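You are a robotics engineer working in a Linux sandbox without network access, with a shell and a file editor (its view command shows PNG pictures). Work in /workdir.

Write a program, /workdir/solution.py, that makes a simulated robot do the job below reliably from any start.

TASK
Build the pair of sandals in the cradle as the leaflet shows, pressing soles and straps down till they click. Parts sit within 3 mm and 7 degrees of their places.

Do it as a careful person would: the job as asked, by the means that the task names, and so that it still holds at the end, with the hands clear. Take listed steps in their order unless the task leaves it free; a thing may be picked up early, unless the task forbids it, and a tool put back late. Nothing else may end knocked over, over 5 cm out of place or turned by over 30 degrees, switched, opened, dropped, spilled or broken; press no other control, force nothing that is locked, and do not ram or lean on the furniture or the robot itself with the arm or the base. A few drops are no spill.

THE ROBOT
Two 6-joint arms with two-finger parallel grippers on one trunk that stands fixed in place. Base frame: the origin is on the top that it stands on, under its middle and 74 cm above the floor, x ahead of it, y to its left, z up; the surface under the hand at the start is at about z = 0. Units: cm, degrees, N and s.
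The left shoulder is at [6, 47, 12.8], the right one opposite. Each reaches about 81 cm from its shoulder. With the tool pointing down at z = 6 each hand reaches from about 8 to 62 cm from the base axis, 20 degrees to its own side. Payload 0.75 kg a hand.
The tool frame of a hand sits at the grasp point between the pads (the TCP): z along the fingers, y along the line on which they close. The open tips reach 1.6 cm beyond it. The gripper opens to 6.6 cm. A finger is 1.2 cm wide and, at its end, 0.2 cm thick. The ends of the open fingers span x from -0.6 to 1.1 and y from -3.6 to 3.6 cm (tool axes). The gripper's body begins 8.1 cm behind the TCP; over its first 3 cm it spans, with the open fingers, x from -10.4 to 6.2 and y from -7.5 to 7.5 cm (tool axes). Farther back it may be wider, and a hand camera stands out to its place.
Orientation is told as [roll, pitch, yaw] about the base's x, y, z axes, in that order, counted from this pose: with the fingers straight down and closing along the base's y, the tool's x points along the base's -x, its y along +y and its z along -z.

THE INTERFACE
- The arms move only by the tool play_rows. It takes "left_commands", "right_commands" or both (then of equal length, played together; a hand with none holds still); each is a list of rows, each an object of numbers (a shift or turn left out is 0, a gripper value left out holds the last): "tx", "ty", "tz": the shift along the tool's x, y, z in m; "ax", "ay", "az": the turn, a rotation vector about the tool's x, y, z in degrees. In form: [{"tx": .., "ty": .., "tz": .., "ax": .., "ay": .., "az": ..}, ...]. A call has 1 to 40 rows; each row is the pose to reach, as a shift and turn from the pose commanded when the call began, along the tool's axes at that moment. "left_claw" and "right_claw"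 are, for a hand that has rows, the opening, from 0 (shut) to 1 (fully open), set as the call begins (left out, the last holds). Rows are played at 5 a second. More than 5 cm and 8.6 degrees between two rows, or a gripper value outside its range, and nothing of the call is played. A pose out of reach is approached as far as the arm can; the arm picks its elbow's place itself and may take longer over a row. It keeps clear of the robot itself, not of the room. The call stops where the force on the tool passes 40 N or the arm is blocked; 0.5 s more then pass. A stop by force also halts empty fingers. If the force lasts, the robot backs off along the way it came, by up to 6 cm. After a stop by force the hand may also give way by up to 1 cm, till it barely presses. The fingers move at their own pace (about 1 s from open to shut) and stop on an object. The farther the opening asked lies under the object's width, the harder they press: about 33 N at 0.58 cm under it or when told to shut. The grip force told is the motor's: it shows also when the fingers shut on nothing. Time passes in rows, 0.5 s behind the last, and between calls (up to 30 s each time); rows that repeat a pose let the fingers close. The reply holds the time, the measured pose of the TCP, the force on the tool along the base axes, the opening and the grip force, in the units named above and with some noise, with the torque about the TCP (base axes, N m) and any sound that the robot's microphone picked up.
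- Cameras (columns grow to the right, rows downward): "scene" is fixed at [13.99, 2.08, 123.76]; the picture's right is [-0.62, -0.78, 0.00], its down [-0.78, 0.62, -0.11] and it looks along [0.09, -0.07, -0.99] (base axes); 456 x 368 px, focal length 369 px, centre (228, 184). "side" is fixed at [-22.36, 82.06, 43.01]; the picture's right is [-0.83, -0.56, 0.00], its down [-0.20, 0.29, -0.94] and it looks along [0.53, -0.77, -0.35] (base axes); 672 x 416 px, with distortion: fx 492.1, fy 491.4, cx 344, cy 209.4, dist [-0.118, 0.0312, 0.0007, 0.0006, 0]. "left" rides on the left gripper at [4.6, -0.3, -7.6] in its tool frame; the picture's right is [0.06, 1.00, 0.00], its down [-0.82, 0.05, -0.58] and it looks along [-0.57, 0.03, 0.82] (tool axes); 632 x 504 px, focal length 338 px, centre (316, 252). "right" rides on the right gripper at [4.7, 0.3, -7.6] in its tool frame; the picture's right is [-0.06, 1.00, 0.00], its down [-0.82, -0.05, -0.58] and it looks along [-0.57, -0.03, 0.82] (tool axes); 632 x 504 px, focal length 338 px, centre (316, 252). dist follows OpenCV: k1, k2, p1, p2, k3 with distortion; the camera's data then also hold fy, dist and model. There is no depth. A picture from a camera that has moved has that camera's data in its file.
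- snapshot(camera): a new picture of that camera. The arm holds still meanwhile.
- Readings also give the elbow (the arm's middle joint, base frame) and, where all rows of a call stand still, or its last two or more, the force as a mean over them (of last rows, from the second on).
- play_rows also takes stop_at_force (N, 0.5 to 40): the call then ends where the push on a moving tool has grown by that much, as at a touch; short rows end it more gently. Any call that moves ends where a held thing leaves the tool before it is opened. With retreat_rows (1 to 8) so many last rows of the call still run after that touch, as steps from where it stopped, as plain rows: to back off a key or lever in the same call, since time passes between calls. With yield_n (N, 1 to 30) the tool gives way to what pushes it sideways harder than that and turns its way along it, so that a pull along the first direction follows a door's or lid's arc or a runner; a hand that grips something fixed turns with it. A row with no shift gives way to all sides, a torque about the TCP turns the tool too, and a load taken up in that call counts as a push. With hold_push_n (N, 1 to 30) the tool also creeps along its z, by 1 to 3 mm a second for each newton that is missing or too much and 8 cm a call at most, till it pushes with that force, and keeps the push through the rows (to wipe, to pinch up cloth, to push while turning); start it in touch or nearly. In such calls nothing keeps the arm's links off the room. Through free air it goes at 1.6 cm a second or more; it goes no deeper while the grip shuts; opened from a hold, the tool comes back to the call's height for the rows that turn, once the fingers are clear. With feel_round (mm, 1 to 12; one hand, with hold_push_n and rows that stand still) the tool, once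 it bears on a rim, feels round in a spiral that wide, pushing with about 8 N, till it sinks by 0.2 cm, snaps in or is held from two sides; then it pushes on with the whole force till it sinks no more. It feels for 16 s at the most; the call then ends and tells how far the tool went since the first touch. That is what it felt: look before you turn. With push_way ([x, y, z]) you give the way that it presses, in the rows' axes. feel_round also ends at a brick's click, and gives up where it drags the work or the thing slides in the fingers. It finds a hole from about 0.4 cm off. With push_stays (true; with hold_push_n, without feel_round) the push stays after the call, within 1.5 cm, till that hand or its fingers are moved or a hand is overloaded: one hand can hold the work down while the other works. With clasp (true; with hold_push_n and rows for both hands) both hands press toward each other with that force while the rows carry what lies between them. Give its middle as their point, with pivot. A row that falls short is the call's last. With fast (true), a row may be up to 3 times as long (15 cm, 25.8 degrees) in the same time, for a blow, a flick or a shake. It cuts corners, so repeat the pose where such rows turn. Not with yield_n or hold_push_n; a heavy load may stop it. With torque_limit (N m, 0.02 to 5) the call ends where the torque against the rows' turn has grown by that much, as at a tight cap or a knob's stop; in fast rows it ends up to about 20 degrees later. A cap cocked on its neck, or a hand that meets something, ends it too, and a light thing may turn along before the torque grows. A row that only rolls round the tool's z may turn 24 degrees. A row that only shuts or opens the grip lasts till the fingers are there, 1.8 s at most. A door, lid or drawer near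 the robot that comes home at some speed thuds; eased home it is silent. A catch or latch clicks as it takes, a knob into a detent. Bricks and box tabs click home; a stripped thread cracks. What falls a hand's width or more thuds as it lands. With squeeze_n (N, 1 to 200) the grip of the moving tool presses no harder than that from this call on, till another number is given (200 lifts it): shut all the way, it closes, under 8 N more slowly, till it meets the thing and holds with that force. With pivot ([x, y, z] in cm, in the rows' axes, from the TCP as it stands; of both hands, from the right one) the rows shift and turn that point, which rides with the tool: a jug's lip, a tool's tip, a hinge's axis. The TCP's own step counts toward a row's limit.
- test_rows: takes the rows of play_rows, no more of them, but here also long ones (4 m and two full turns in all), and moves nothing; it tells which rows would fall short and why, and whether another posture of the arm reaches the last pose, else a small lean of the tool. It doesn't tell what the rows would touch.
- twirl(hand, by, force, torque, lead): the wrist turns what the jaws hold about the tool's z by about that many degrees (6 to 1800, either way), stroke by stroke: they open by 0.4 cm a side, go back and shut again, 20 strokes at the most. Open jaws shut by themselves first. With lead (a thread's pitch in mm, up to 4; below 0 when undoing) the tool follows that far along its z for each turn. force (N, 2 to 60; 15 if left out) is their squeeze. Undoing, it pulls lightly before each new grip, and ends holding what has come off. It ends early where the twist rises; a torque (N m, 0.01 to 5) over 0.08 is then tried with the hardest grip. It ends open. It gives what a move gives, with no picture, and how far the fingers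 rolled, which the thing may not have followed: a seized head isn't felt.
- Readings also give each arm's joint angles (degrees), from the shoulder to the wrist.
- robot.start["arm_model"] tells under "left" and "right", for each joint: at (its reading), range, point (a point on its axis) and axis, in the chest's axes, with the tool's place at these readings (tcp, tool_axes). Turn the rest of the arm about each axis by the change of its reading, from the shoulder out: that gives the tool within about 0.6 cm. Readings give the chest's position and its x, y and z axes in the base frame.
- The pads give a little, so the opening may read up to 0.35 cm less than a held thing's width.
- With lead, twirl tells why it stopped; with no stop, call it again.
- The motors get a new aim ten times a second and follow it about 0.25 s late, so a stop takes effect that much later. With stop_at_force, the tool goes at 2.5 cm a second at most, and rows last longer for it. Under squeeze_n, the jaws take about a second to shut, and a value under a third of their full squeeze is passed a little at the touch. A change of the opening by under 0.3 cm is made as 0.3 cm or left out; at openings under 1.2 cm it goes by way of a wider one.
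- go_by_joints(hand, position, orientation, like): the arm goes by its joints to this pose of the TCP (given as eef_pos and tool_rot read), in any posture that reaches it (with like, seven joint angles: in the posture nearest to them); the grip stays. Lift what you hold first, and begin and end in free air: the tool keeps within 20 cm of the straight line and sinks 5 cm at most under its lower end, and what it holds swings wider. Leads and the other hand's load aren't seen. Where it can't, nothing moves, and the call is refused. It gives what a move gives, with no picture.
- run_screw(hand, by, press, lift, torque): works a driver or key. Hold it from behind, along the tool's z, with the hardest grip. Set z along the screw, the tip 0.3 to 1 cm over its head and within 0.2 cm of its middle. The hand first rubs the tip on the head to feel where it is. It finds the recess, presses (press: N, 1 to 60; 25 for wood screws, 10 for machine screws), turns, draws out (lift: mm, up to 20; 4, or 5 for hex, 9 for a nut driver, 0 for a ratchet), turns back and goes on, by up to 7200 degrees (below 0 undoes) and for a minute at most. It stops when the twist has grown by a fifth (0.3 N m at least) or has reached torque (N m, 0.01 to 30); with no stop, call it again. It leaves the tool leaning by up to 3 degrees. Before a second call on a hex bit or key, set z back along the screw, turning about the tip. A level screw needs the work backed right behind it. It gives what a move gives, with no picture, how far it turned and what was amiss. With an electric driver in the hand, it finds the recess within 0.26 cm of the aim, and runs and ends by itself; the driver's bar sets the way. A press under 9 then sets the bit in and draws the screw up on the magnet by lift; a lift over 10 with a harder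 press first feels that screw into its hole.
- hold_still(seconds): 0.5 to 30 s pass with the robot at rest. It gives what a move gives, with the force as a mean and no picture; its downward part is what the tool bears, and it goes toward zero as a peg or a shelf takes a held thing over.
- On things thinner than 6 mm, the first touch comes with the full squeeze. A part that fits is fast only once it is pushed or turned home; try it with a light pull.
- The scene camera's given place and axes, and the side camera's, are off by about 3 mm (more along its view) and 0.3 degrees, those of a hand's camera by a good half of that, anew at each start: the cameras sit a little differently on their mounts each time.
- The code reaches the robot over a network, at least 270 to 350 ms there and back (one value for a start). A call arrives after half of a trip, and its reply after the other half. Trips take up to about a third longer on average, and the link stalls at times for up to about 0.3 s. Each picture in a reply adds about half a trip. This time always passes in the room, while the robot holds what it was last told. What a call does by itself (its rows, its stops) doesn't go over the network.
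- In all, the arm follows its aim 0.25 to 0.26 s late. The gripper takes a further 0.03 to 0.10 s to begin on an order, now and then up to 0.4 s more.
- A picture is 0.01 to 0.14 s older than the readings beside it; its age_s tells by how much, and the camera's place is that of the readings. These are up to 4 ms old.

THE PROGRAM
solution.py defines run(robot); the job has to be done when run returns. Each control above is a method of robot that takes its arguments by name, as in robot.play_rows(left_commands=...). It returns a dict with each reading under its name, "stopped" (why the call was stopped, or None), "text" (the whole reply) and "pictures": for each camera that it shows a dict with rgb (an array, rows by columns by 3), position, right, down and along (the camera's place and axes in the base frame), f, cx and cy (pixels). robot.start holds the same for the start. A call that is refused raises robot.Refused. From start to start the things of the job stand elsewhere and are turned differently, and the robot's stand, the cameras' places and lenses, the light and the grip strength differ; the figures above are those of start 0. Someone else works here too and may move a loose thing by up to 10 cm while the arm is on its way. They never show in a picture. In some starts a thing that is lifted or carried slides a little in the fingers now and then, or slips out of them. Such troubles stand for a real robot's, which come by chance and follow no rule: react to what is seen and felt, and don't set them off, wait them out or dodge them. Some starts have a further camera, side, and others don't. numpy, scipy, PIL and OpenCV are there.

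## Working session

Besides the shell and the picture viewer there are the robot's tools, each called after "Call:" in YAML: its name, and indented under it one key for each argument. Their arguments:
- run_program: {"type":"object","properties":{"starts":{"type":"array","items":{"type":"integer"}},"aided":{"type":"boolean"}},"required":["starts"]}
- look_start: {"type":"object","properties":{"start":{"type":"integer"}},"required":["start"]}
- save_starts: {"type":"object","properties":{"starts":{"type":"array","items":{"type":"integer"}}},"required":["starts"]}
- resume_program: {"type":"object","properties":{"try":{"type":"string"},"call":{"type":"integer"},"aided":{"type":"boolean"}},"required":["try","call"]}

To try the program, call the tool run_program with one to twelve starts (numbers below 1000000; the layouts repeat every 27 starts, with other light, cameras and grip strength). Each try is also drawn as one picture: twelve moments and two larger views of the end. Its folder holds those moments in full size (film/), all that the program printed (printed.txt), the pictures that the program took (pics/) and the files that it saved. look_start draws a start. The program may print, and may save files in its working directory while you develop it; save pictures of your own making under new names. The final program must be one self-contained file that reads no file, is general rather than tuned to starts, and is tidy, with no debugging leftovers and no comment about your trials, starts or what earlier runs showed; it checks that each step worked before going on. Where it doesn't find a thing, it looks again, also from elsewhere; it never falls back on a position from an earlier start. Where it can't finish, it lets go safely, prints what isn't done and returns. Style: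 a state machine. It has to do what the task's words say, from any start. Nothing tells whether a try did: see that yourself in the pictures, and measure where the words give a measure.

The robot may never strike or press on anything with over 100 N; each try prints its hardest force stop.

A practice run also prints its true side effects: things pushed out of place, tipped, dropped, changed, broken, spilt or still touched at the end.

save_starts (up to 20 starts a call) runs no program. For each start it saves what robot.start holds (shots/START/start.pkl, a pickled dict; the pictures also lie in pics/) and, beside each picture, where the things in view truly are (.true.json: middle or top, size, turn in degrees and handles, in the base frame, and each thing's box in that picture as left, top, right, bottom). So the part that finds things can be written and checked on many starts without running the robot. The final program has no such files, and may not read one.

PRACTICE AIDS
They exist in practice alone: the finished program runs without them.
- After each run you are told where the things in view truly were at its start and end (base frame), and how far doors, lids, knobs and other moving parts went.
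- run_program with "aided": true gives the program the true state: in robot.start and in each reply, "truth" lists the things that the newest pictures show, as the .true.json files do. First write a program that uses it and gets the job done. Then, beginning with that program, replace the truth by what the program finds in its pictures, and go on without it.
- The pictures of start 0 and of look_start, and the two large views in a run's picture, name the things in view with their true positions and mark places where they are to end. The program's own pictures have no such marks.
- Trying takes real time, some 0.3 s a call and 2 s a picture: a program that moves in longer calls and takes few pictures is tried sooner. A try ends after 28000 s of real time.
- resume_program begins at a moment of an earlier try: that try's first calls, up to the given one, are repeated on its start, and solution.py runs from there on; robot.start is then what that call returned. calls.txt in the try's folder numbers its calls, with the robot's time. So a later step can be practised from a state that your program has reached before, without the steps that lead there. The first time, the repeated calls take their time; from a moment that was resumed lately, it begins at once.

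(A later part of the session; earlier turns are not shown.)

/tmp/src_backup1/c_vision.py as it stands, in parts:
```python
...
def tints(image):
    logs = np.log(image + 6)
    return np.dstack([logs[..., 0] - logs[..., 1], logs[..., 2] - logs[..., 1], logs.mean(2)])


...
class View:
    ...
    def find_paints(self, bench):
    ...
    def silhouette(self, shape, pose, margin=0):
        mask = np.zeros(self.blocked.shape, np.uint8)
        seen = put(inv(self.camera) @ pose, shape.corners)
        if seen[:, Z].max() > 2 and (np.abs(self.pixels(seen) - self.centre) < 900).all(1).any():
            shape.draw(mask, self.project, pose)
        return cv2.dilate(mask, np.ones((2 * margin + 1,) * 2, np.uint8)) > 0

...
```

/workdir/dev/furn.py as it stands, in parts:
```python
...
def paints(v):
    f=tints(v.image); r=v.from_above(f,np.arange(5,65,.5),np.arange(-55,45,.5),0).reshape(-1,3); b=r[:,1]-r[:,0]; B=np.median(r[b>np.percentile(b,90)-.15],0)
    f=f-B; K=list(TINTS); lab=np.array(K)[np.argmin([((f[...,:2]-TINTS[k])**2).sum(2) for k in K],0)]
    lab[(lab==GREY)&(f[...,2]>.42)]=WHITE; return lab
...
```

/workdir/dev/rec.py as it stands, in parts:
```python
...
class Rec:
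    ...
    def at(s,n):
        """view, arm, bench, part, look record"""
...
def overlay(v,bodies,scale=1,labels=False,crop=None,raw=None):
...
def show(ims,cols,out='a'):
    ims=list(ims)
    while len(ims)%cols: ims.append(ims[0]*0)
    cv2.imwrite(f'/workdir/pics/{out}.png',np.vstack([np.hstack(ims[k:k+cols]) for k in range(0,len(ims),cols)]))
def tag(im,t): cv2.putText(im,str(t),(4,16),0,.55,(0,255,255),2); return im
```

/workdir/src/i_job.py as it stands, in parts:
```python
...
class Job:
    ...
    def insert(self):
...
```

```bash
cd /workdir; cat src/h_plan.py; cat dev/devrun.py dev/rec.py dev/stiff.py
```

```text
from g_bench import *
# ------------------------------------------------------------------ planning

OUT_OF_REACH = 20


@dataclass
class Move:
    """One arm takes one part to a pose: into the sandal of a side, or aside to be built in there later."""
    cost: float
    arm: Hand
    part: Thing
    grasp: Grasp
    target: np.ndarray
    side: int
    builds: bool
    clear_of: tuple = ()  # the parts that it makes way for


def cheapest(moves):
    return min((move for move in moves if move and move.cost < np.inf), key=lambda move: move.cost, default=None)


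def grounded(part):
    """The part's pose, with the foot on the bench where it was seen about there."""
    lowest = put(part.pose, part.shape.corners)[:, Z].min()
    return raised(part.pose, -lowest) if lowest < 0.35 else part.pose


def letting_go(grasps):
    return replace(grasps.closed, opening=grasps.release)


class Descents:
    """The grasps with which a hand can come straight down on a part that lies in one attitude, pads about level."""

    def __init__(self, part, pose, grasps):
        tools = pose @ part.kind.turns[:, None] @ grasps.pose
        lean = np.abs(tools[..., Z, Y])
        turn, k = np.nonzero((lean < 0.6) & (tools[..., Z, Z] < -0.3))
        points = put(tools[turn, k], fingers(FINGER_SKIN, grasps.opening[k]))
        free = ~(points[..., Z] < height_map(put(pose, part.shape.cloud), empty=-9)[cells_of(points)]).any(-1)
        self.size, self.turn, self.k = lean.shape, turn[free], k[free]
        self.tools, self.openings = part.kind.turns[self.turn] @ grasps.pose[self.k], grasps.opening[self.k]
        self.costs = 4 * lean[self.turn, self.k] + grasps.cost[self.k]

    def efforts(self, obstacles, poses):
        """How hard it is to hold the part in these poses: by pose, by the part's turn and by grasp."""
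        efforts = np.full((len(poses), *self.size), np.inf)
        efforts[:, self.turn, self.k] = obstacles.effort(poses[:, None] @ self.tools, self.openings) + self.costs
        return efforts


class Planner:
    """Finds moves for one part that is meant for the sandal of a side, leaving some other parts out of account."""

    def __init__(self, bench, arms, part, side, without=()):
        self.bench, self.part, self.kind, self.side = bench, part, part.kind, side
        self.obstacles = {arm: bench.obstacles(arm, part, *without) for arm in arms}
        self.grasps = self.kind.grasps(part.side)

    def takes(self):
        """For each arm, the grasps with which it can take the part where it lies, the best first."""
        pose, takes = grounded(self.part), {}
        descents = Descents(self.part, pose, self.grasps)
        for arm, obstacles in self.obstacles.items():
            efforts = descents.efforts(obstacles, pose[None])[0]
            grasps = replace(self.grasps, pose=self.kind.turns[efforts.argmin(0)] @ self.grasps.pose, cost=efforts.min(0))
            if np.isfinite(grasps.cost).any():
                takes[arm] = grasps[grasps.cost.argsort()[:np.isfinite(grasps.cost).sum()]]
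        return takes

    def seatings(self, arm, grasps, leeway=0.0):
        """By turn and grasp: how hard it is to build the part in."""
        goal = raised(self.bench.goal(self.kind, self.side), leeway)
        descents = Descents(self.part, goal, replace(letting_go(grasps), cost=np.where(grasps.final, 0, np.inf)))
        return 1.5 * descents.efforts(self.obstacles[arm], goal[None])[0] + grasps.cost

    def build_in(self, takes, leeway=0.0):
        moves = []
        for arm, grasps in takes.items():
            costs = self.seatings(arm, grasps, leeway)
            turn, k = np.unravel_index(costs.argmin(), costs.shape)
            target = self.bench.goal(self.kind, self.side) @ self.kind.turns[turn]
            moves.append(Move(costs.min(), arm, self.part, grasps[k], target, self.side, True))
        return cheapest(moves)

    def free_spots(self, taken):
        """Places on the bench with room for the part, the handiest first, and their costs."""
        room = cv2.distanceTransform((~taken).astype(np.uint8), cv2.DIST_L2, 5) * CELL
        spots = level(grid(np.arange(4, 70, 3.0), np.arange(-66, 67, 3.0)), 0)
        spots = spots[self.bench.holds(spots, -8) & (room[cells_of(spots)] > 3)]
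        costs = (0.03 * norm(spots - self.part.middle, axis=1) + 0.03 * norm(spots - self.bench.cradle.middle, axis=1)
                 - 0.2 * room[cells_of(spots)].clip(0, 8))
        return zip(spots[costs.argsort()], np.sort(costs) - costs.min(initial=np.inf))

    def lay_aside(self, takes, leeway=0.0, clear_of=()):
        """A move to a free place from which the part can best be built in."""
        best, shape = None, self.part.shape
        taken = np.all([obstacles.maps[-1] > 0 for obstacles in self.obstacles.values()], 0)
        for thing in clear_of:
            taken |= widen(height_map(thing.cloud), 4, 0) > 0
        spots, cloud = list(self.free_spots(taken)), shape.cloud[::len(shape.cloud) // 200 + 1]
        finals = self.grasps[self.grasps.final & (self.grasps.cost < 1.2)]
        seatings = {arm: self.seatings(arm, finals).min(0) for arm in self.obstacles}
        for rank, rest in enumerate(resting(shape, *self.kind.rests[:2]) if takes else []):
            agains = {arm: Descents(self.part, rest, replace(finals, cost=costs)[np.isfinite(costs)]) for arm, costs in seatings.items()}
            leaves = {arm: Descents(self.part, rest, letting_go(grasps[:60])) for arm, grasps in takes.items()}
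            for tried, (spot, detour) in enumerate(spots[:30] + spots[30::4]):
                if best and (best.cost < 3 * rank + detour + 3 or tried > 30 and best.cost < 10):
                    break
                poses = shift(*spot) @ spin(Z, np.arange(0, 360, 20)) @ rest
                poses = poses[~taken[cells_of(put(poses, cloud))].any(-1)]
                onward = np.min([again.efforts(self.obstacles[arm], poses).min((1, 2), initial=OUT_OF_REACH)
                                 for arm, again in agains.items()], 0)
                poses, onward = poses[onward.argsort()[:8]], np.sort(onward)[:8]
                for arm, leave in leaves.items() if len(poses) else ():
                    costs = leave.efforts(self.obstacles[arm], raised(poses, leeway)) + onward[:, None, None] + detour + 3 * rank
                    i, turn, k = np.unravel_index(costs.argmin(), costs.shape)
                    target = poses[i] @ self.kind.turns[turn]
                    best = cheapest([best, Move(costs.min(), arm, self.part, takes[arm][k], target, self.side, False, clear_of)])
        return best

    def best(self, takes):
        """Builds the part in, or first lays it aside where that is much easier."""
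        direct = self.build_in(takes)
        if direct and direct.cost < 5.5:
            return direct
        aside = self.lay_aside(takes)
        return cheapest([direct, aside and replace(aside, cost=aside.cost + 1.5 + 3 * self.part.moves)])


def next_move(bench, arms, part, builds=True, waiting=()):
    """The next move toward building a part in, or only toward getting it out of the way of those that are waiting."""
    side, waiting = bench.side_for(part), (*waiting, part)
    goal = Thing(part.shape, bench.goal(part.kind, side))
    above = bench.over(part, 0.35) + (bench.over(goal, 50) if builds else [])
    if len(waiting) > 4:
        return None
    for other in above:
        if other not in waiting:
            return next_move(bench, arms, other, False, waiting)

    def plan(*without):
        planner = Planner(bench, arms, part, side, without)
        return planner.best(planner.takes()) if builds else planner.lay_aside(planner.takes(), clear_of=waiting[:-1])

    move = plan()
    if move and (move.cost < OUT_OF_REACH or not builds):
        return move
    neighbours = [other for other in bench.loose if other not in waiting
                  and (other in bench.near(part.middle, 11) or builds and other in bench.near(goal.middle, 11))]
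    eased = plan(*neighbours) if neighbours else None
    if eased and (not move or eased.cost < OUT_OF_REACH):
        gains = [(cheapest([plan(other)]) or replace(eased, cost=99)).cost + 0.1 * norm(other.middle - part.middle) for other in neighbours]
        for k in np.argsort(gains):
            if clearing := next_move(bench, arms, neighbours[k], False, waiting):
                return clearing
    return move


def plan_press(bench, arms, point, likely):
    """The arm and the tool's pose for pressing on a point of a sandal with the shut fingertips."""
    yaw, slant, heading = grid([-90, 90, -60, 60, -120, 120], [0, 12, 24], np.arange(0, 360, 45)).T
    tools = point @ spin(Z, heading) @ spin(Y, slant) @ spin(Z, yaw - heading) @ DOWN @ shift(*-TIP)
    costs = [bench.obstacles(arm).effort(raised(tools, 0.6), 0) + slant / 12 + np.abs(np.abs(yaw) - 90) / 60 + (arm is not likely)
             for arm in arms]
    if np.isinf(costs).all():
        raise Trouble("no hand can press there")
    i, k = np.unravel_index(np.argmin(costs), np.shape(costs))
    return arms[i], tools[k]
"""Runs the job with a log of states and fits (log.txt) and a record of all replies (rec.pkl)."""
import sys,pickle,time,traceback,os; sys.path[:0]=['/workdir/src']
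import i_job,g_bench,d_arm,h_plan,c_vision
from i_job import *
np.set_printoptions(precision=2,suppress=True,linewidth=220)
STATES='set_up find_cradle calibrate search choose approach take weigh_up carry set_down aim insert push release inspect press tick_off recover finish'.split()
class G: job=None; n=0; rec=[]; looks=[]; truth=None; f=None; t0=time.time(); last=None; stop=None
def log(*a): print(*a,file=G.f,flush=True)
def fm(v,p=2): return '['+' '.join(f'{x:.{p}f}' for x in np.ravel(v))+']'
def tinfo(t): return (KINDS.index(t.kind),t.side,t.pose.copy())
def truth_near(part,spot):
    c=[t for t in G.truth or [] if t['name'].endswith(part.kind.name)]
    if not c: return ''
    t=min(c,key=lambda t:norm(t['centre']-spot)); return f"truth d={fm(spot-t['centre'])} yaw {t['yaw']} tilt {t['tilt']}"
def wrap(o,name,fn):
    old=getattr(o,name); setattr(o,name,lambda *a,**k: fn(old,*a,**k))
def call(old,s,c,**k):
    before={a.hand:None if a.command is None else a.command.copy() for a in G.job.arms}
    r=old(s,c,**k); G.n+=1
    G.rec.append(dict(n=G.n,c=c,k=k,before=before,r={x:({m:{u:w for u,w in p.items() if u!='rgb'} for m,p in v.items()} if x=='pictures' else v) for x,v in r.items() if x!='text'}))
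    if r.get('truth'): G.truth=r['truth']
    if r.get('heard'): log('    heard',G.n,r['heard'])
    if r.get('stopped'): log('    STOPPED',G.n,r['stopped'])
    return r
def look(old,a):
    v=old(a); j=G.job; v.n=G.n; b=j.bench; m=j.move
    G.looks.append(dict(n=G.n,state=G.last,hand=a.hand,opening=a.reading('opening'),errors=a.errors,lens=a.lens,told=a.told,tint=a.tint,posture=v.posture,
        fixtures=[t.pose for t in (b.cradle,*b.racks,b.leaflet)],loose=[tinfo(t) for t in b.loose],built=[tinfo(t) for t in b.built],sandals=dict(b.sandals),
        part=m and tinfo(m.part),side=m and m.side,grasp=m and m.grasp and vars(m.grasp),target=m and m.target,hold=j.hold,truth=G.truth))
    return v
def alg(old,*a,**k):
    r=old(*a,**k); G.counts=r[1].sum(0); G.numbers=r[0]; return r
def confirm(old,b,part,views):
    p=part.pose; r=old(b,part,views); log(f'    confirm {G.n} {r} moved',fm(part.middle-put(p,part.shape.middle)),f'{apart(p,part.pose)[1]:.1f}',getattr(G,'counts',''),truth_near(part,part.middle)); return r
def held(old,view,part,hold,*a):
    r=old(view,part,hold,*a)
    if r is None: log('    held',G.n,'NONE',G.counts,view.arm.reading('opening'))
    else: log('    held',G.n,fm(to_step(shift(*-PAD)@r@inv(hold)@shift(*PAD))),G.counts,f'sq {G.numbers[6]:.3f} op',view.arm.reading('opening'),truth_near(part,put(view.arm.pose@r,part.shape.middle)))
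    return r
def register(old,b,view,h):
    try: return old(b,view,h)
    finally: log('    register',G.n,fm(G.numbers),G.counts)
def close_in(old,a,goal,*k):
    n=G.n; r=old(a,goal,*k); log('    close_in',G.n-n,fm(r),'rot',fm(to_step(a.pose@inv(goal))[3:],1)); return r
def sink(old,a,d,*k):
    p=a.pose
    try: return old(a,d,*k)
    finally: log(f'    sink {G.n} {d:.2f} went',fm(put(a.pose,PAD)-put(p,PAD)),'F',a.reading('contact_force'),f'proud {G.job.proud():.2f}' if G.last in('insert','push') else '')
def stock(old,b,views):
    r=old(b,views); log('    stock',len(views),'views:',len(b.loose),'loose',len(b.built),'built;','; '.join(f'{t.kind.name} {fm(t.middle,1)} t{np.degrees(np.arccos(t.pose[2,2])):.0f}' for t in b.loose)); return r
def desc(m):
    g=m.grasp; q0,q1=m.arm.solve(np.array([m.part.pose@g.pose,m.target@g.pose])); z=g.pose[:3,2]
    return f"{m.part.kind.name} {m.side} at {fm(m.part.middle,0)} c{m.cost:.1f} {m.arm.hand} w{g.width:.1f}+{g.opening-g.width:.1f} b{np.degrees(np.arctan2(z[0],-z[2])):.0f} q {fm(q0,0)} > {fm(q1,0)} {'' if m.builds else 'ASIDE '+fm(put(m.target,m.part.shape.middle),0)}"
def state(name):
    def f(old,j):
        G.last=name
        if name not in('carry','release','tick_off','choose'): log(f'  {name} @{G.n} {time.time()-G.t0:.0f}s')
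        if name=='approach' or name=='carry' and not j.move.builds: log('MOVE' if name=='approach' else '    to',desc(j.move))
        if name=='tick_off': log('DONE',j.move.part.kind.name,j.move.side,'@',G.n)
        if G.stop and G.stop(j,name): return None
        try: return old(j)
        except Trouble as t: log('TROUBLE',G.n,name,t); raise
        finally:
            if name in('calibrate','tick_off'): save()
    return f
def save(): pickle.dump(dict(rec=G.rec,looks=G.looks),open('rec.pkl','wb'))
def install():
    wrap(Link,'call',call); wrap(Hand,'look',look); wrap(Bench,'confirm',confirm); wrap(i_job,'fit_held',held); wrap(Bench,'register',register)
    wrap(g_bench,'align',alg); wrap(Arm,'close_in',close_in); wrap(Arm,'sink',sink); wrap(Bench,'take_stock',stock)
    for n in STATES:
        if hasattr(Job,n): wrap(Job,n,state(n))
def run(robot):
    G.f=open('log.txt','w'); install(); G.job=j=Job(robot)
    try: j.run()
    except BaseException: log(traceback.format_exc()); raise
    finally: save(); print('calls',G.n,'moves',j.moves,'troubles',len(j.troubles),f'{time.time()-G.t0:.0f}s')
import sys,pickle,glob,json; sys.path[:0]=['/workdir/src','/workdir/dev']
from i_job import *
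from PIL import Image
np.set_printoptions(precision=2,suppress=True,linewidth=220)
class Rec:
    def __init__(s,run):
        s.dir=glob.glob(f'/workdir/runs/{run}*')[0]; d=pickle.load(open(s.dir+'/rec.pkl','rb')); s.rec={e['n']:e for e in d['rec']}; s.looks={e['n']:e for e in d['looks']}
        fs=sorted((f for f in glob.glob(s.dir+'/pics/*.png') if '/000_' not in f),key=lambda f:int(f.split('/')[-1].split('_')[0])); ns=[n for n,e in s.rec.items() if e['c']=='snapshot']
        s.files=dict(zip(ns,fs))
    def pic(s,n):
        cam=s.rec[n]['k']['camera']; return dict(s.rec[n]['r']['pictures'][cam],rgb=np.array(Image.open(s.files[n]).convert('RGB')))
    def at(s,n):
        """view, arm, bench, part, look record"""
        L=s.looks[n]
        class Lk: readings={L['hand']+'_opening':L['opening']}; call=lambda *a,**k:{'pictures':{L['hand']:s.pic(n)}}
        a=Hand(Lk(),L['hand']); a.errors,a.lens,a.told,a.tint=L['errors'],L['lens'],L['told'],L['tint']; v=a.look()
        th=lambda t:Thing(KINDS[t[0]].shapes[t[1]],t[2],KINDS[t[0]],t[1])
        B=Bench([Thing(sh,p) for sh,p in zip((CRADLE,RACKS[1],RACKS[-1],LEAFLET),L['fixtures'])]); B.loose=[th(t) for t in L['loose']]; B.built=[th(t) for t in L['built']]; B.sandals=dict(L['sandals'])
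        part=None
        if L['part']: part=next((t for t in B.loose if np.allclose(t.pose,L['part'][2])),None) or th(L['part'])
        return v,a,B,part,L
PAL=np.array([(255,255,255),(100,180,230),(40,70,130),(255,160,0),(0,255,255),(0,110,255),(0,0,255),(90,50,20),(90,90,90),(0,0,0)],'u1')
def overlay(v,bodies,scale=1,labels=False,crop=None,raw=None):
    im=np.ascontiguousarray((v.image if raw is None else raw)[...,::-1].clip(0,255).astype('u1'))
    if labels: im=PAL[np.where(v.blocked,9,v.paints)]
    im=cv2.resize(im,None,fx=scale,fy=scale,interpolation=cv2.INTER_CUBIC if scale>1 else cv2.INTER_AREA); sc=[(s,inv(v.camera)@p) for s,p in bodies]
    for s,p in sc:
        for q in v.outline(s,p,sc)[1]: cv2.circle(im,tuple(np.rint((q+.5)*scale-.5).astype(int).tolist()),1 if scale>=1 else 0,(0,255,0),-1)
    if crop is not None:
        c=((v.project(crop[0])+.5)*scale).astype(int); h=crop[1]; im=cv2.copyMakeBorder(im,h,h,h,h,0); c=c.clip(0,np.array(im.shape[1::-1])-2*h); im=im[c[1]:c[1]+2*h,c[0]:c[0]+2*h]
    return np.ascontiguousarray(im[::-1,::-1])
def show(ims,cols,out='a'):
    ims=list(ims)
    while len(ims)%cols: ims.append(ims[0]*0)
    cv2.imwrite(f'/workdir/pics/{out}.png',np.vstack([np.hstack(ims[k:k+cols]) for k in range(0,len(ims),cols)]))
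def tag(im,t): cv2.putText(im,str(t),(4,16),0,.55,(0,255,255),2); return im
import sys; sys.path.insert(0,'/workdir/dev')
from rec import *
def series(run,hand):
    R=Rec(run); ns=sorted(R.rec); out=[]
    class Lk: readings=None
    a=Hand(Lk,hand)
    for n,m in zip(ns,ns[1:]):
        e=R.rec[n]
        if e['c']!='play_rows' or hand+'_commands' not in e['k'] or e['r']['stopped']: continue
        Lk.readings=e['r']; q=a.posture; cmd=R.rec[m]['before'][hand]; fr=a.links(q); at=fr[:6,:3,3]; ax=np.stack([fr[j,:3,k] for j,k in enumerate((Z,Y,Y,X,Y,X))])
        F,T=np.array(a.reading('contact_force')),np.array(a.reading('wrist_torque')); tau=(np.cross(ax,fr[6,:3,3]-at)@F)/100+ax@T
        out.append((n,q,cmd,tau,F,a.load(q)))
    return [np.array(x) for x in zip(*out)]
if __name__=='__main__':
  for hand in('left','right'):
    n,q,cmd,tau,F,load=series(sys.argv[1],hand)
    for j in range(6):
        A=np.c_[-tau[:,j],load[:,j]*(j>0),np.ones(len(n))]; y=(cmd-q)[:,j]; w=np.linalg.lstsq(A,y,rcond=None)[0]; print(hand,j,np.round(w*100)/100,w[0].round(3),'res',(y-A@w).std().round(3),'tau range',tau[:,j].min().round(1),tau[:,j].max().round(1))
```

```bash
cd /workdir; cat src/i_job.py
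```

```text
from h_plan import *
# ----------------------------------------------------------- the state machine

MOST_TROUBLES, MOST_MOVES = 30, 70


class Job:
    """Each state does one step and returns the next state."""

    def __init__(self, robot):
        self.link = Link(robot)
        self.arms = [Hand(self.link, "left"), Hand(self.link, "right")]
        self.arm = None  # the one that is out of its parking place
        self.bench, self.calibrated = None, False
        self.move, self.hold = None, None  # the move under way, and its part's pose in the tool's axes while it is held
        self.views, self.suspects = [], []  # the looks at a part before it is taken; places where something is amiss
        self.seated = None  # the tool's pose with the held part in its place
        self.troubles, self.moves, self.surveys, self.attempts, self.clicks = [], 0, 0, 0, 0

    def run(self):
        state = self.set_up
        while state:
            try:
                state = state()
            except Trouble as trouble:
                self.troubles.append(str(trouble))
                if len(self.troubles) > MOST_TROUBLES + 3:
                    break
                state = self.recover if len(self.troubles) < MOST_TROUBLES else self.finish
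        self.report()

    def report(self):
        built = [(part.kind, part.side) for part in self.bench.built] if self.bench else []
        missing = [f"{name} {kind.name}" for kind in KINDS for side, name in ((1, "left"), (-1, "right")) if (kind, side) not in built]
        print(f"Not done: {', '.join(missing)}. Last trouble: {self.troubles[-1]}." if missing else "Both sandals are built.")

    # ---- moving about

    @property
    def clicked(self):
        return self.link.clicks > self.clicks

    def cargo(self):
        if self.hold is None:
            return NOTHING
        cloud = self.move.part.shape.cloud
        return put(self.hold, cloud[::len(cloud) // 250 + 1])

    def obstacles(self, arm, floor=0):
        if not self.calibrated:
            return Obstacles(arm, self.bench.room, [], 5, 3)
        return self.bench.obstacles(arm, floor=floor)

    def travel(self, arm, posture, opening=None, floor=0):
        """Takes an arm round the obstacles to a posture, after parking the other."""
        if self.arm not in (arm, None):
            self.park()
        self.arm = arm
        widest = max(arm.reading("opening"), opening or 0)
        arm.follow(self.obstacles(arm, floor).route(arm.posture, posture, widest, self.cargo()), opening)

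    def rise(self, least, floor=0):
        """Lifts the hand straight up till it is clear, as far as the arm reaches."""
        arm = self.arm
        poses = raised(arm.pose, np.arange(1, 11.0))
        postures = arm.solve(poses)
        costs = self.obstacles(arm, floor).crowding(postures, arm.reading("opening"), self.cargo()).clip(0, 9)
        costs += 0.1 * np.arange(10) + 3 * (least - np.arange(1, 11)).clip(0)
        reached = np.cumprod(((postures > LOWEST) & (postures < HIGHEST)).all(1)) > 0
        if reached.any():
            arm.line(poses[costs[reached].argmin()], 0.8)

    def park(self):
        self.travel(self.arm, PARK, 6.6)
        self.arm = None

    def look_from(self, arm, postures):
        views = []
        for posture in tour(arm.posture, postures):
            self.travel(arm, posture, 6.6, 6)
            views.append(arm.look())
        return views

    def look_over(self, spots, height):
        """Views of the spots, each taken by the arm on its side."""
        views = []
        for arm in sorted(self.arms, key=lambda arm: arm is not self.arm):
            own = spots[(spots[:, Y] - self.bench.cradle.middle[Y]) * arm.side > 0]
            views += self.look_from(arm, arm.wide_views(own, self.obstacles(arm, 6), self.bench.leaflet, height))
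        return views

    # ---- getting to know the bench

    def set_up(self):
        for arm in self.arms:
            fit = arm.mount(self.link.robot.start["pictures"][arm.hand])
            arm.anchor()
            arm.follow([PARK], 6.6)
            if fit < 0.6:
                arm.mount(self.link.call("snapshot", camera=arm.hand)["pictures"][arm.hand])
        return self.find_cradle

    def find_cradle(self):
        for swing in (0, 25, -15):
            for arm in self.arms:
                arm.follow([PARK + [swing * max(arm.side, 0), -abs(swing), 0, 0, 0, 0]])
            try:
                self.bench = Bench(find_fixtures(View(self.link.call("snapshot", camera="scene")["pictures"]["scene"])))
                return self.calibrate
            except Trouble as trouble:
                self.troubles.append(str(trouble))
        return self.finish

    def calibrate(self):
        """Looks at the fixtures and over the whole bench, and learns from that where the hands truly are."""
        bench, close, wide, more = self.bench, [], [], len(self.troubles)
        for arm, rack in zip(self.arms, bench.racks):
            obstacles, spots = self.obstacles(arm), bench.spots()
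            close += self.look_from(arm, [*arm.close_views(bench.cradle, 6 + more, obstacles), *arm.close_views(rack, 3 + more, obstacles)])
            views = self.look_over(spots[(spots[:, Y] - bench.cradle.middle[Y]) * arm.side > 0], 24)
            arm.tint = bench_tint(views)
            wide += views
        if not calibrate(self.arms, close, wide, [bench.cradle, *bench.racks]):
            raise Trouble("the hands' pictures of the cradle don't agree")
        self.bench, self.calibrated = Bench([bench.cradle, *bench.racks, bench.leaflet]), True
        self.bench.take_stock(close + wide)
        return self.choose

    def search(self):
        """Looks round the places where something is amiss or, with none, over the whole bench."""
        spots = self.bench.spots(self.suspects, 14) if self.suspects else self.bench.spots()
        self.surveys += not self.suspects
        self.suspects = []
        if self.arm:
            self.rise(2, 6)
        self.bench.take_stock(self.look_over(spots, (24, 17, 21)[(self.surveys + len(self.troubles)) % 3]))
        return self.choose

    def choose(self):
        """Picks the next move, in the order of the leaflet."""
        bench = self.bench
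        kind = next((kind for kind in KINDS if len(bench.of(kind, bench.built)) < 2), None)
        if kind is None:
            return self.finish
        parts = sorted(bench.of(kind, bench.loose), key=lambda part: -bench.side_for(part) * (self.arm.side if self.arm else 1))
        for part in parts:
            for side in (1, -1):
                if bench.in_place(part, side) and (side == part.side or not kind.handed):
                    self.move = Move(0, self.arm, part, None, part.pose, side, True)
                    return self.press
        self.move, self.moves = next(filter(None, (next_move(bench, self.arms, part) for part in parts)), None), self.moves + 1
        if self.move and self.moves <= MOST_MOVES:
            return self.approach
        self.troubles.append(f"no hand gets the {kind.name} built in" if parts else f"a {kind.name} isn't to be found")
        if self.surveys > 3 or self.moves > MOST_MOVES:
            return self.finish
        for part in parts:
            bench.loose.remove(part)
        return self.search

    # ---- taking a part

    def pick_pose(self):
        return grounded(self.move.part) @ self.move.grasp.pose

    def see_part(self):
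        """Looks at the part that is to be taken. Returns the state to go on with if it isn't where it was."""
        part, before = self.move.part, self.pick_pose()
        self.views.append(self.arm.look())
        if not self.bench.confirm(part, self.views):
            self.bench.loose.remove(part)
            self.suspects.append(part.middle)
            return self.search
        distance, angle = apart(before, self.pick_pose())
        return self.choose if distance > 0.8 or angle > 8 else None

    def approach(self):
        arm, opening = self.move.arm, self.move.grasp.opening
        self.travel(arm, self.obstacles(arm).vantage(self.pick_pose(), opening), opening)
        self.views = []
        return self.see_part() or self.take

    def take(self):
        arm, grasp = self.arm, self.move.grasp
        room = (grasp.opening - grasp.width) / 2
        for _ in range(2):
            arm.close_in(raised(self.pick_pose(), POISE), PAD, 0.1)
            self.views = self.views[:1]
            if instead := self.see_part():
                self.rise(2)
                return instead
            miss = put(arm.pose, PAD) - put(self.pick_pose(), PAD)
            if norm(miss[:2]) < 0.25 * room + 0.03:
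                break
        arm.sink(miss[Z])
        opening = arm.grip(0, self.move.part.kind.squeeze)
        if not 0.65 * grasp.width - 0.5 < opening < grasp.width + 0.6:
            raise Trouble(f"the fingers didn't close on the {self.move.part.kind.name}")
        self.bench.loose.remove(self.move.part)
        self.hold, self.attempts, self.clicks = inv(grasp.closed.pose), 0, self.link.clicks
        self.rise(3)
        return self.weigh_up

    def see_held(self, view, others=()):
        part = self.move.part
        hold = fit_held(view, part, self.hold, self.move.grasp.width, others)
        part.pose = self.arm.pose @ (self.hold if hold is None else hold)
        if hold is None:
            self.hold = None
            self.suspects.append(part.middle)
            raise Trouble(f"the {part.kind.name} isn't in the fingers")
        self.hold = hold

    def weigh_up(self):
        """Sees how the part sits in the fingers, and decides where it can go from that hold."""
        move = self.move
        self.see_held(self.arm.look())
        takes = {self.arm: replace(move.grasp, pose=inv(self.hold), cost=0, skew=0)[None]}
        planner = Planner(self.bench, self.arms, move.part, move.side)
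        self.attempts += 1
        onward = planner.build_in(takes, 0.25) if move.builds and self.attempts < 6 else None
        onward = onward or planner.lay_aside(takes, 0.25, move.clear_of)
        if onward is None:
            raise Trouble(f"there is no place to put the {move.part.kind.name}")
        self.move = onward
        return self.carry

    def carry(self):
        move, arm = self.move, self.arm
        self.travel(arm, arm.solve(raised(move.target @ inv(self.hold), HOVER)))
        return self.aim if move.builds else self.set_down

    def slid(self):
        """Whether the part sits otherwise in the fingers than the move was planned for."""
        distance, angle = apart(self.move.grasp.pose @ shift(*PAD), inv(self.hold) @ shift(*PAD))
        return distance > 0.35 or angle > 5

    def let_go(self):
        self.arm.relax()
        self.arm.grip(self.move.grasp.release)
        self.hold = None
        self.rise(3)

    def set_down(self):
        move, arm = self.move, self.arm
        self.see_held(arm.look())
        if self.slid():
            return self.weigh_up
        tool = move.target @ inv(self.hold)
        arm.sink(1 + arm.close_in(raised(tool, 1), PAD, 0.3)[Z])
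        move.part.pose, move.part.moves = move.target, move.part.moves + 1
        self.bench.loose.append(move.part)
        self.let_go()
        return self.choose

    # ---- building it in

    def aim(self):
        """Brings the part to just above its place, as the hand's camera sees the two."""
        move, arm, kind = self.move, self.arm, self.move.part.kind
        for attempt in range(5):
            view = arm.look()
            self.see_held(view)
            if self.slid():
                self.rise(1)
                return self.weigh_up
            error = self.bench.register(view, [move.part, *self.bench.loose_near(move.target)])
            goal = self.bench.goal(kind, move.side)
            turn = min(kind.turns, key=lambda turn: apart(goal @ turn, move.target)[1])
            self.seated = error @ goal @ turn @ inv(self.hold)
            feet = put(self.hold, put(inv(turn), grid([-6, 6] if kind.handed else [0], [0], [0])))
            miss = put(arm.pose, feet) - put(self.seated, feet)
            if attempt and norm(miss[:, :2], axis=1).max() < 0.06 + 0.02 * attempt + 0.06 * kind.handed:
                break
            arm.close_in(raised(self.seated, kind.entry + 0.35), feet.mean(0), 0.04)
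        return self.insert

    def proud(self):
        """How far the held part would still be above its place if it hadn't slid in the fingers."""
        foot = self.hold[:3, 3]
        return (put(self.arm.pose, foot) - put(self.seated, foot))[Z]

    def insert(self):
        kind, height = self.move.part.kind, self.proud()
        for lower in (kind.entry - 0.7, 0.05) if kind.entry > 1 else (-0.05,):
            self.arm.sink(height - lower)
            height = lower
            if self.proud() > height + 0.5 and not self.clicked:
                self.rise(3)
                return self.weigh_up
        return self.push if kind.paint in STRAP_PAINTS else self.release

    def press_down(self, deepest, pace):
        """Pushes till the part clicks, the robot stops, or the hand has gone deeper than the part can."""
        floor = self.arm.pose[Z, 3] - deepest
        try:
            for step in [0.6] * 6 if pace < 0.5 else [1.5, 3.5]:
                if self.clicked or self.arm.pose[Z, 3] < floor:
                    break
                self.arm.sink(step, pace)
        except Stopped:
            pass
        self.arm.relax()

    def push(self):
        self.arm.grip(0)
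        self.press_down(0.9, 0.3)
        if not self.clicked:
            self.see_held(self.arm.look(), self.bench.built)
            if not self.bench.in_place(self.move.part, self.move.side, 0.15):
                self.rise(3)
                return self.weigh_up
        return self.release

    def release(self):
        part = self.move.part
        part.pose = self.bench.goal(part.kind, self.move.side)
        self.bench.loose.append(part)
        self.let_go()
        return self.tick_off if self.clicked else self.inspect

    def inspect(self):
        """Checks by sight that the part lies in its place."""
        part = self.move.part
        view = self.arm.look()
        view.camera = inv(self.bench.register(view, self.bench.loose_near(part.pose))) @ view.camera
        pose, counts = trace([view], part.shape, part.pose, self.bench.near(part.middle, 14, part), (0.2, 0.2, 0.3, 3, 3, 2), (12, 8, 5, 3, 2))
        part.pose = pose
        if well_fitted(counts) and self.bench.in_place(part, self.move.side):
            return self.press
        self.bench.loose.remove(part)
        self.suspects.append(part.middle)
        raise Trouble(f"the {part.kind.name} doesn't lie in its place")

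    def press(self):
        """Presses a part that lies in its place with the shut fingertips till it clicks."""
        kind, side = self.move.part.kind, self.move.side
        for pace, (x, y, z) in itertools.product((0.3, 0.8), kind.presses):
            if self.clicked:
                break
            arm, tool = plan_press(self.bench, self.arms, self.bench.goal(kind, side) @ shift(x, y * side, z + 0.15), self.arm)
            self.travel(arm, arm.solve(raised(tool, HOVER)), 0)
            arm.sink(0.7 + arm.close_in(raised(tool, 0.7), TIP, 0.12)[Z])
            self.press_down(0.9, pace)
            self.rise(2)
        if self.clicked or not kind.presses:
            return self.tick_off
        self.move = replace(self.move, cost=np.inf)
        raise Trouble(f"the {kind.name} doesn't click")

    def tick_off(self):
        part, side = self.move.part, self.move.side
        self.bench.loose.remove(part)
        part.side, part.pose = side, self.bench.goal(part.kind, side)
        self.bench.built.append(part)
        self.clicks = self.link.clicks
        return self.choose

    # ---- when something goes wrong, and the end

    def recover(self):
        """Gets the hand clear, and finds out what became of the part."""
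        arm = self.arm
        if self.bench is None:
            return self.set_up
        if arm:
            arm.relax()
            if self.hold is None:
                self.suspects.append(arm.pose[:3, 3])
                arm.grip(min(arm.reading("opening") + 1.5, 6.6))
            self.rise(2)
            arm.anchor()
        if not self.calibrated:
            self.suspects = []
            return self.calibrate
        return self.search if self.hold is None else self.weigh_up

    def finish(self):
        """Lets go of what is still held, near the bench, and parks the arm."""
        if self.hold is not None:
            points = put(self.arm.pose, np.r_[self.cargo(), fingers(FINGERTIP, self.arm.reading("opening"))])
            below = height_map(np.concatenate([thing.cloud for thing in self.bench.things]))[cells_of(points)]
            self.arm.sink((points[:, Z] - below).min())
            self.let_go()
        if self.arm:
            self.park()


def run(robot):
    Job(robot).run()
```

```bash
cd /workdir; grep -n "" runs/019_start1/log.txt | cut -c1-170 | grep -v "stock" | sed -n '1,48p'; echo ...; grep -v stock runs/019_start1/log.txt | cut -c1-170 | tail -95 | head -70
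```

```text
1:  set_up @0 0s
2:  find_cradle @4 4s
3:  calibrate @7 6s
5:  approach @93 128s
6:MOVE outsole -1 at [29 -21 1] c2.0 right w5.0+1.6 b0 q [52 9 122 -1 47 55] > [59 26 92 -1 60 59] 
7:    confirm 95 True moved [-0.05 0.05 0.03] 0.4 [135 135] truth d=[-0.36 -0.12 0.04] yaw -2.0 tilt 0
8:  take @95 137s
9:    close_in 3 [-0.06 0.02 0.08] rot [-0.0 0.2 0.1]
10:    confirm 99 True moved [0.00 0.01 -0.01] 0.2 [270 268] truth d=[-0.36 -0.10 0.03] yaw -2.0 tilt 0
11:    sink 100 1.79 went [0.09 0.03 -1.76] F [1.0, 1.5, 3.2] 
12:  weigh_up @102 145s
13:    held 103 [0.07 -0.04 -0.18 0.48 -0.15 0.11] [121 120] sq -0.050 op 4.02 truth d=[-0.30 -0.03 0.01] yaw -2.0 tilt 0
14:  aim @104 148s
15:    held 105 [-0.00 -0.00 -0.02 -0.04 0.16 0.00] [119 116] sq -0.049 op 4.0 truth d=[-0.32 -0.11 0.01] yaw 0.0 tilt 1
16:    register 105 [-0.01 0.07 -0.00 -0.16 -0.38 0.02 0.00 0.00 0.00 0.00 0.00 0.00] [99 82]
17:    close_in 15 [0.04 -0.04 -0.12] rot [-0.3 -0.4 -0.0]
18:    held 121 [-0.00 -0.00 0.01 -0.01 0.26 -0.01] [122 121] sq -0.048 op 4.0 truth d=[-0.37 -0.06 0.03] yaw 0.0 tilt 0
19:    register 121 [0.02 0.08 -0.02 -0.24 -0.47 0.02 0.00 0.00 0.00 0.00 0.00 0.00] [118  94]
20:  insert @121 167s
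21:    sink 122 0.78 went [0.02 -0.00 -0.50] F [-0.3, 0.4, 6.8] proud 0.24
22:  inspect @125 171s
23:    register 126 [-0.03 0.07 -0.01 -0.31 -0.45 -0.05 0.00 0.00 0.00 0.00 0.00 0.00] [262 229]
24:  press @126 172s
25:DONE outsole -1 @ 126
26:  approach @126 172s
27:MOVE outsole 1 at [29 15 1] c2.0 left w5.0+1.6 b0 q [-58 17 111 3 52 -50] > [-63 36 75 4 69 -59] 
28:    confirm 129 True moved [-0.12 0.01 0.10] 0.4 [133 133] truth d=[-0.37 -0.19 0.00] yaw -5.0 tilt 0
29:  take @129 177s
30:    close_in 3 [0.02 0.10 -0.01] rot [0.0 -0.4 -0.5]
31:    confirm 133 True moved [0.01 0.00 -0.04] 0.2 [266 265] truth d=[-0.36 -0.19 -0.03] yaw -5.0 tilt 0
32:    sink 134 1.68 went [0.04 0.02 -1.75] F [-0.5, -0.7, 2.1] 
33:  weigh_up @136 185s
34:    held 137 [-0.03 0.05 -0.11 -0.10 -0.19 0.52] [121 121] sq -0.045 op 4.0 truth d=[-0.34 -0.06 -0.16] yaw -6.0 tilt 0
35:  aim @138 188s
36:    held 139 [-0.01 -0.00 0.01 -0.34 0.04 0.04] [121 121] sq -0.043 op 3.99 truth d=[-0.37 -0.19 -0.09] yaw 0.0 tilt 1
37:    register 139 [-0.01 -0.07 -0.01 0.20 -0.38 0.03 0.00 0.00 0.00 -0.00 0.00 0.10] [145 120]
38:    close_in 3 [-0.02 -0.02 0.06] rot [-0.0 -0.1 -0.0]
39:    held 143 [0.01 0.00 -0.01 -0.04 0.06 -0.00] [121 120] sq -0.044 op 3.99 truth d=[-0.32 -0.18 0.04] yaw 0.0 tilt 1
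40:    register 143 [-0.02 -0.09 0.00 0.32 -0.28 0.13 0.00 0.00 0.00 0.00 0.01 -0.01] [134 103]
41:  insert @143 193s
42:    sink 144 0.96 went [0.05 0.08 -0.87] F [1.0, -2.2, 6.4] proud 0.04
43:  inspect @147 198s
44:    register 148 [-0.02 -0.07 -0.02 0.35 -0.39 0.10 0.00 0.00 0.00 -0.00 -0.01 0.10] [308 260]
45:  press @148 199s
46:DONE outsole 1 @ 148
47:  approach @148 199s
48:MOVE cork midsole 1 at [25 24 1] c2.0 left w5.0+1.6 b0 q [-53 2 132 3 46 -53] > [-63 35 74 4 70 -59] 
49:    confirm 150 True moved [-0.05 -0.01 0.01] 0.3 [256 256] truth d=[-0.36 -0.14 -0.03] yaw 3.0 tilt 0
...
    heard 894 snap
    sink 894 0.60 went [-0.04 -0.01 -0.09] F [-6.3, -6.1, 31.8] 
DONE footbed -1 @ 896
  approach @896 1781s
MOVE toe strap -1 at [23 -53 1] c4.2 right w5.5+1.1 b90 q [-19 -13 149 1 44 1] > [34 -9 145 -1 43 -85] ASIDE [25 -36 1]
    confirm 899 True moved [0.03 0.19 0.16] 3.5 [134 107] truth d=[-0.45 -0.04 0.01] yaw 8.0 tilt 90
  take @899 1785s
    close_in 3 [-0.02 -0.06 -0.00] rot [0.1 0.1 0.1]
    confirm 903 True moved [-0.02 0.03 0.12] 1.9 [295 243] truth d=[-0.46 -0.01 0.13] yaw 8.0 tilt 90
    sink 904 1.78 went [0.03 0.09 -1.80] F [1.3, -1.7, 3.4] 
  weigh_up @906 1791s
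    held 907 [-0.07 -0.00 -0.26 0.18 2.00 -0.04] [126 104] sq 0.000 op 5.43 truth d=[-0.53 -0.02 0.11] yaw -65.0 tilt 90
    to toe strap -1 at [23 -52 4] c2.0 right w5.5+1.1 b88 q [-17 -21 149 -1 50 4] > [32 -9 145 1 42 -89] ASIDE [25 -36 1]
  set_down @909 1798s
    held 910 [-0.00 -0.00 -0.02 0.20 -0.77 0.04] [128 117] sq 0.000 op 5.43 truth d=[-0.33 0.00 0.12] yaw -44.0 tilt 91
    close_in 3 [-0.05 0.12 0.05] rot [0.1 0.0 -0.1]
    sink 914 1.05 went [0.11 -0.06 -0.90] F [-2.2, 0.2, 9.7] 
  approach @917 1806s
MOVE toe strap -1 at [25 -36 1] c2.0 right w5.5+1.1 b48 q [-4 9 139 36 63 31] > [68 24 104 -64 49 110] 
    confirm 920 True moved [-0.06 0.02 0.13] 0.2 [157 134] truth d=[-0.36 -0.08 0.11] yaw 149.0 tilt 90
  take @920 1810s
    close_in 3 [-0.08 0.03 0.01] rot [0.0 0.3 -0.1]
    confirm 924 True moved [0.03 -0.01 0.05] 0.5 [297 248] truth d=[-0.33 -0.08 0.15] yaw 149.0 tilt 90
    sink 925 1.69 went [0.03 -0.02 -1.68] F [0.3, -0.2, 4.7] 
  weigh_up @927 1816s
    held 928 [0.06 -0.00 -0.13 0.21 -0.79 -0.38] [135 124] sq 0.000 op 5.36 truth d=[-0.36 0.00 0.12] yaw 54.0 tilt 90
  aim @930 1822s
    held 931 [-0.01 -0.00 0.01 -0.01 0.13 -0.01] [134 129] sq 0.000 op 5.36 truth d=[-0.36 -0.07 -0.03] yaw -179.0 tilt 1
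    register 931 [-0.02 0.13 0.08 -0.43 -0.19 -0.19 0.03 -0.01 0.01 -0.04 0.01 0.02] [442 352]
    close_in 3 [0.00 -0.03 0.01] rot [0.0 -0.1 0.1]
    held 935 NONE [134 126] 5.36
TROUBLE 935 aim the toe strap isn't in the fingers
  recover @935 1826s
  search @939 1829s
  approach @949 1840s
MOVE toe strap 1 at [29 50 1] c4.1 left w5.5+1.1 b90 q [9 -5 139 3 45 -25] > [-52 18 108 4 54 51] ASIDE [31 18 1]
    confirm 951 True moved [-0.00 -0.06 -0.02] 1.0 [141  98] truth d=[-0.33 -0.22 0.12] yaw 64.0 tilt 90
  take @951 1842s
    close_in 3 [0.05 0.01 0.04] rot [0.1 -0.1 -0.1]
    confirm 955 True moved [-0.02 -0.02 -0.02] 0.2 [284 225] truth d=[-0.35 -0.24 0.10] yaw 64.0 tilt 90
    sink 956 1.75 went [-0.02 0.01 -1.85] F [2.2, 0.7, 3.0] 
  weigh_up @958 1849s
    held 959 [0.11 0.00 -0.24 -0.01 -0.55 0.44] [125 115] sq 0.000 op 5.41 truth d=[-0.33 -0.30 0.02] yaw -17.0 tilt 90
    to toe strap 1 at [29 50 4] c2.0 left w5.5+1.1 b91 q [9 -8 137 3 52 -25] > [-52 19 108 4 54 50] ASIDE [31 18 1]
  set_down @961 1854s
    held 962 [-0.00 0.00 0.01 0.18 -0.45 -0.00] [124 113] sq -0.000 op 5.41 truth d=[-0.13 -0.17 -0.06] yaw 73.0 tilt 91
    close_in 3 [-0.03 -0.00 0.12] rot [-0.0 0.1 -0.3]
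    sink 966 1.12 went [0.01 0.11 -1.07] F [0.0, -1.2, 6.6] 
  approach @969 1861s
MOVE toe strap 1 at [31 18 1] c2.0 left w5.5+1.1 b48 q [-28 15 129 -63 44 -52] > [-72 33 87 61 56 -100] 
    confirm 972 True moved [-0.13 0.01 0.01] 0.7 [157 124] truth d=[-0.33 -0.19 -0.02] yaw -72.0 tilt 90
  take @972 1865s
    close_in 3 [-0.03 -0.04 0.04] rot [-0.1 -0.1 -0.0]
    confirm 976 True moved [0.01 0.02 0.02] 0.2 [296 232] truth d=[-0.32 -0.17 0.01] yaw -72.0 tilt 90
    sink 977 1.74 went [0.12 0.03 -1.78] F [0.8, -0.6, 4.9] 
  weigh_up @979 1871s
    held 980 [-0.01 0.01 0.11 -0.38 6.97 -0.01] [124  91] sq -0.000 op 5.36 truth d=[-0.38 -0.38 -0.14] yaw -33.0 tilt 90
  aim @982 1876s
    held 983 NONE [142 132] 5.36
TROUBLE 983 aim the toe strap isn't in the fingers
  recover @983 1877s
  search @987 1880s
  press @997 1892s
    close_in 3 [0.00 -0.08 0.04] rot [-0.0 -0.3 -0.1]
    sink 1004 0.74 went [0.00 0.06 -0.67] F [0.7, -1.4, 2.7] 
    sink 1005 0.60 went [0.18 -0.11 -0.12] F [3.2, -6.3, 11.2] 
    sink 1006 0.60 went [0.13 0.03 -0.01] F [2.5, -3.6, 13.8] 
    sink 1007 0.60 went [0.09 -0.03 -0.03] F [1.1, -1.1, 17.4] 
    sink 1008 0.60 went [0.06 0.00 -0.01] F [0.5, 0.1, 22.2] 
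    sink 1009 0.60 went [0.02 0.02 -0.01] F [-1.6, 2.0, 27.1] 
```

```bash
cd /workdir; cat > /tmp/v.py <<'E'
import sys; sys.path.insert(0,'/workdir/dev')
from rec import *
R=Rec('019'); ims=[]
for n in (931,935,983):
    v,a,B,part,L=R.at(n); v.find_paints(a.tint)
    tool=v.camera@inv(a.lens)
    ims+=[tag(overlay(v,[(part.shape,tool@L['hold'])],.8),n),overlay(v,[],.8,True)]
    m=v.silhouette(part.shape,tool@L['hold'])&~v.blocked
    t=(tints(v.image)-a.tint)[m]; print(n,np.bincount(v.paints[m],minlength=9),np.percentile(t,[10,50,90],axis=0).round(2).tolist(),np.median(v.image[m],0))
show(ims[0::2]+ims[1::2],3)
E
python3 /tmp/v.py
```

```text
931 [ 296  639 1080    0 4095    4    7   25  436] [[0.25, -1.35, -0.56], [0.33, -0.69, -0.3], [0.39, -0.34, 0.29]] [117.52  95.16  58.4 ]
935 [ 184 1178  693    1 3927    0    0   77  461] [[0.26, -1.37, -0.73], [0.35, -0.75, -0.45], [0.41, -0.34, 0.27]] [105.06  86.99  43.71]
983 [ 720 1292  984    0 3295    0    0   26  355] [[0.23, -1.27, -0.7], [0.33, -0.58, -0.25], [0.39, -0.27, 0.37]] [101.79  86.91  57.74]
```

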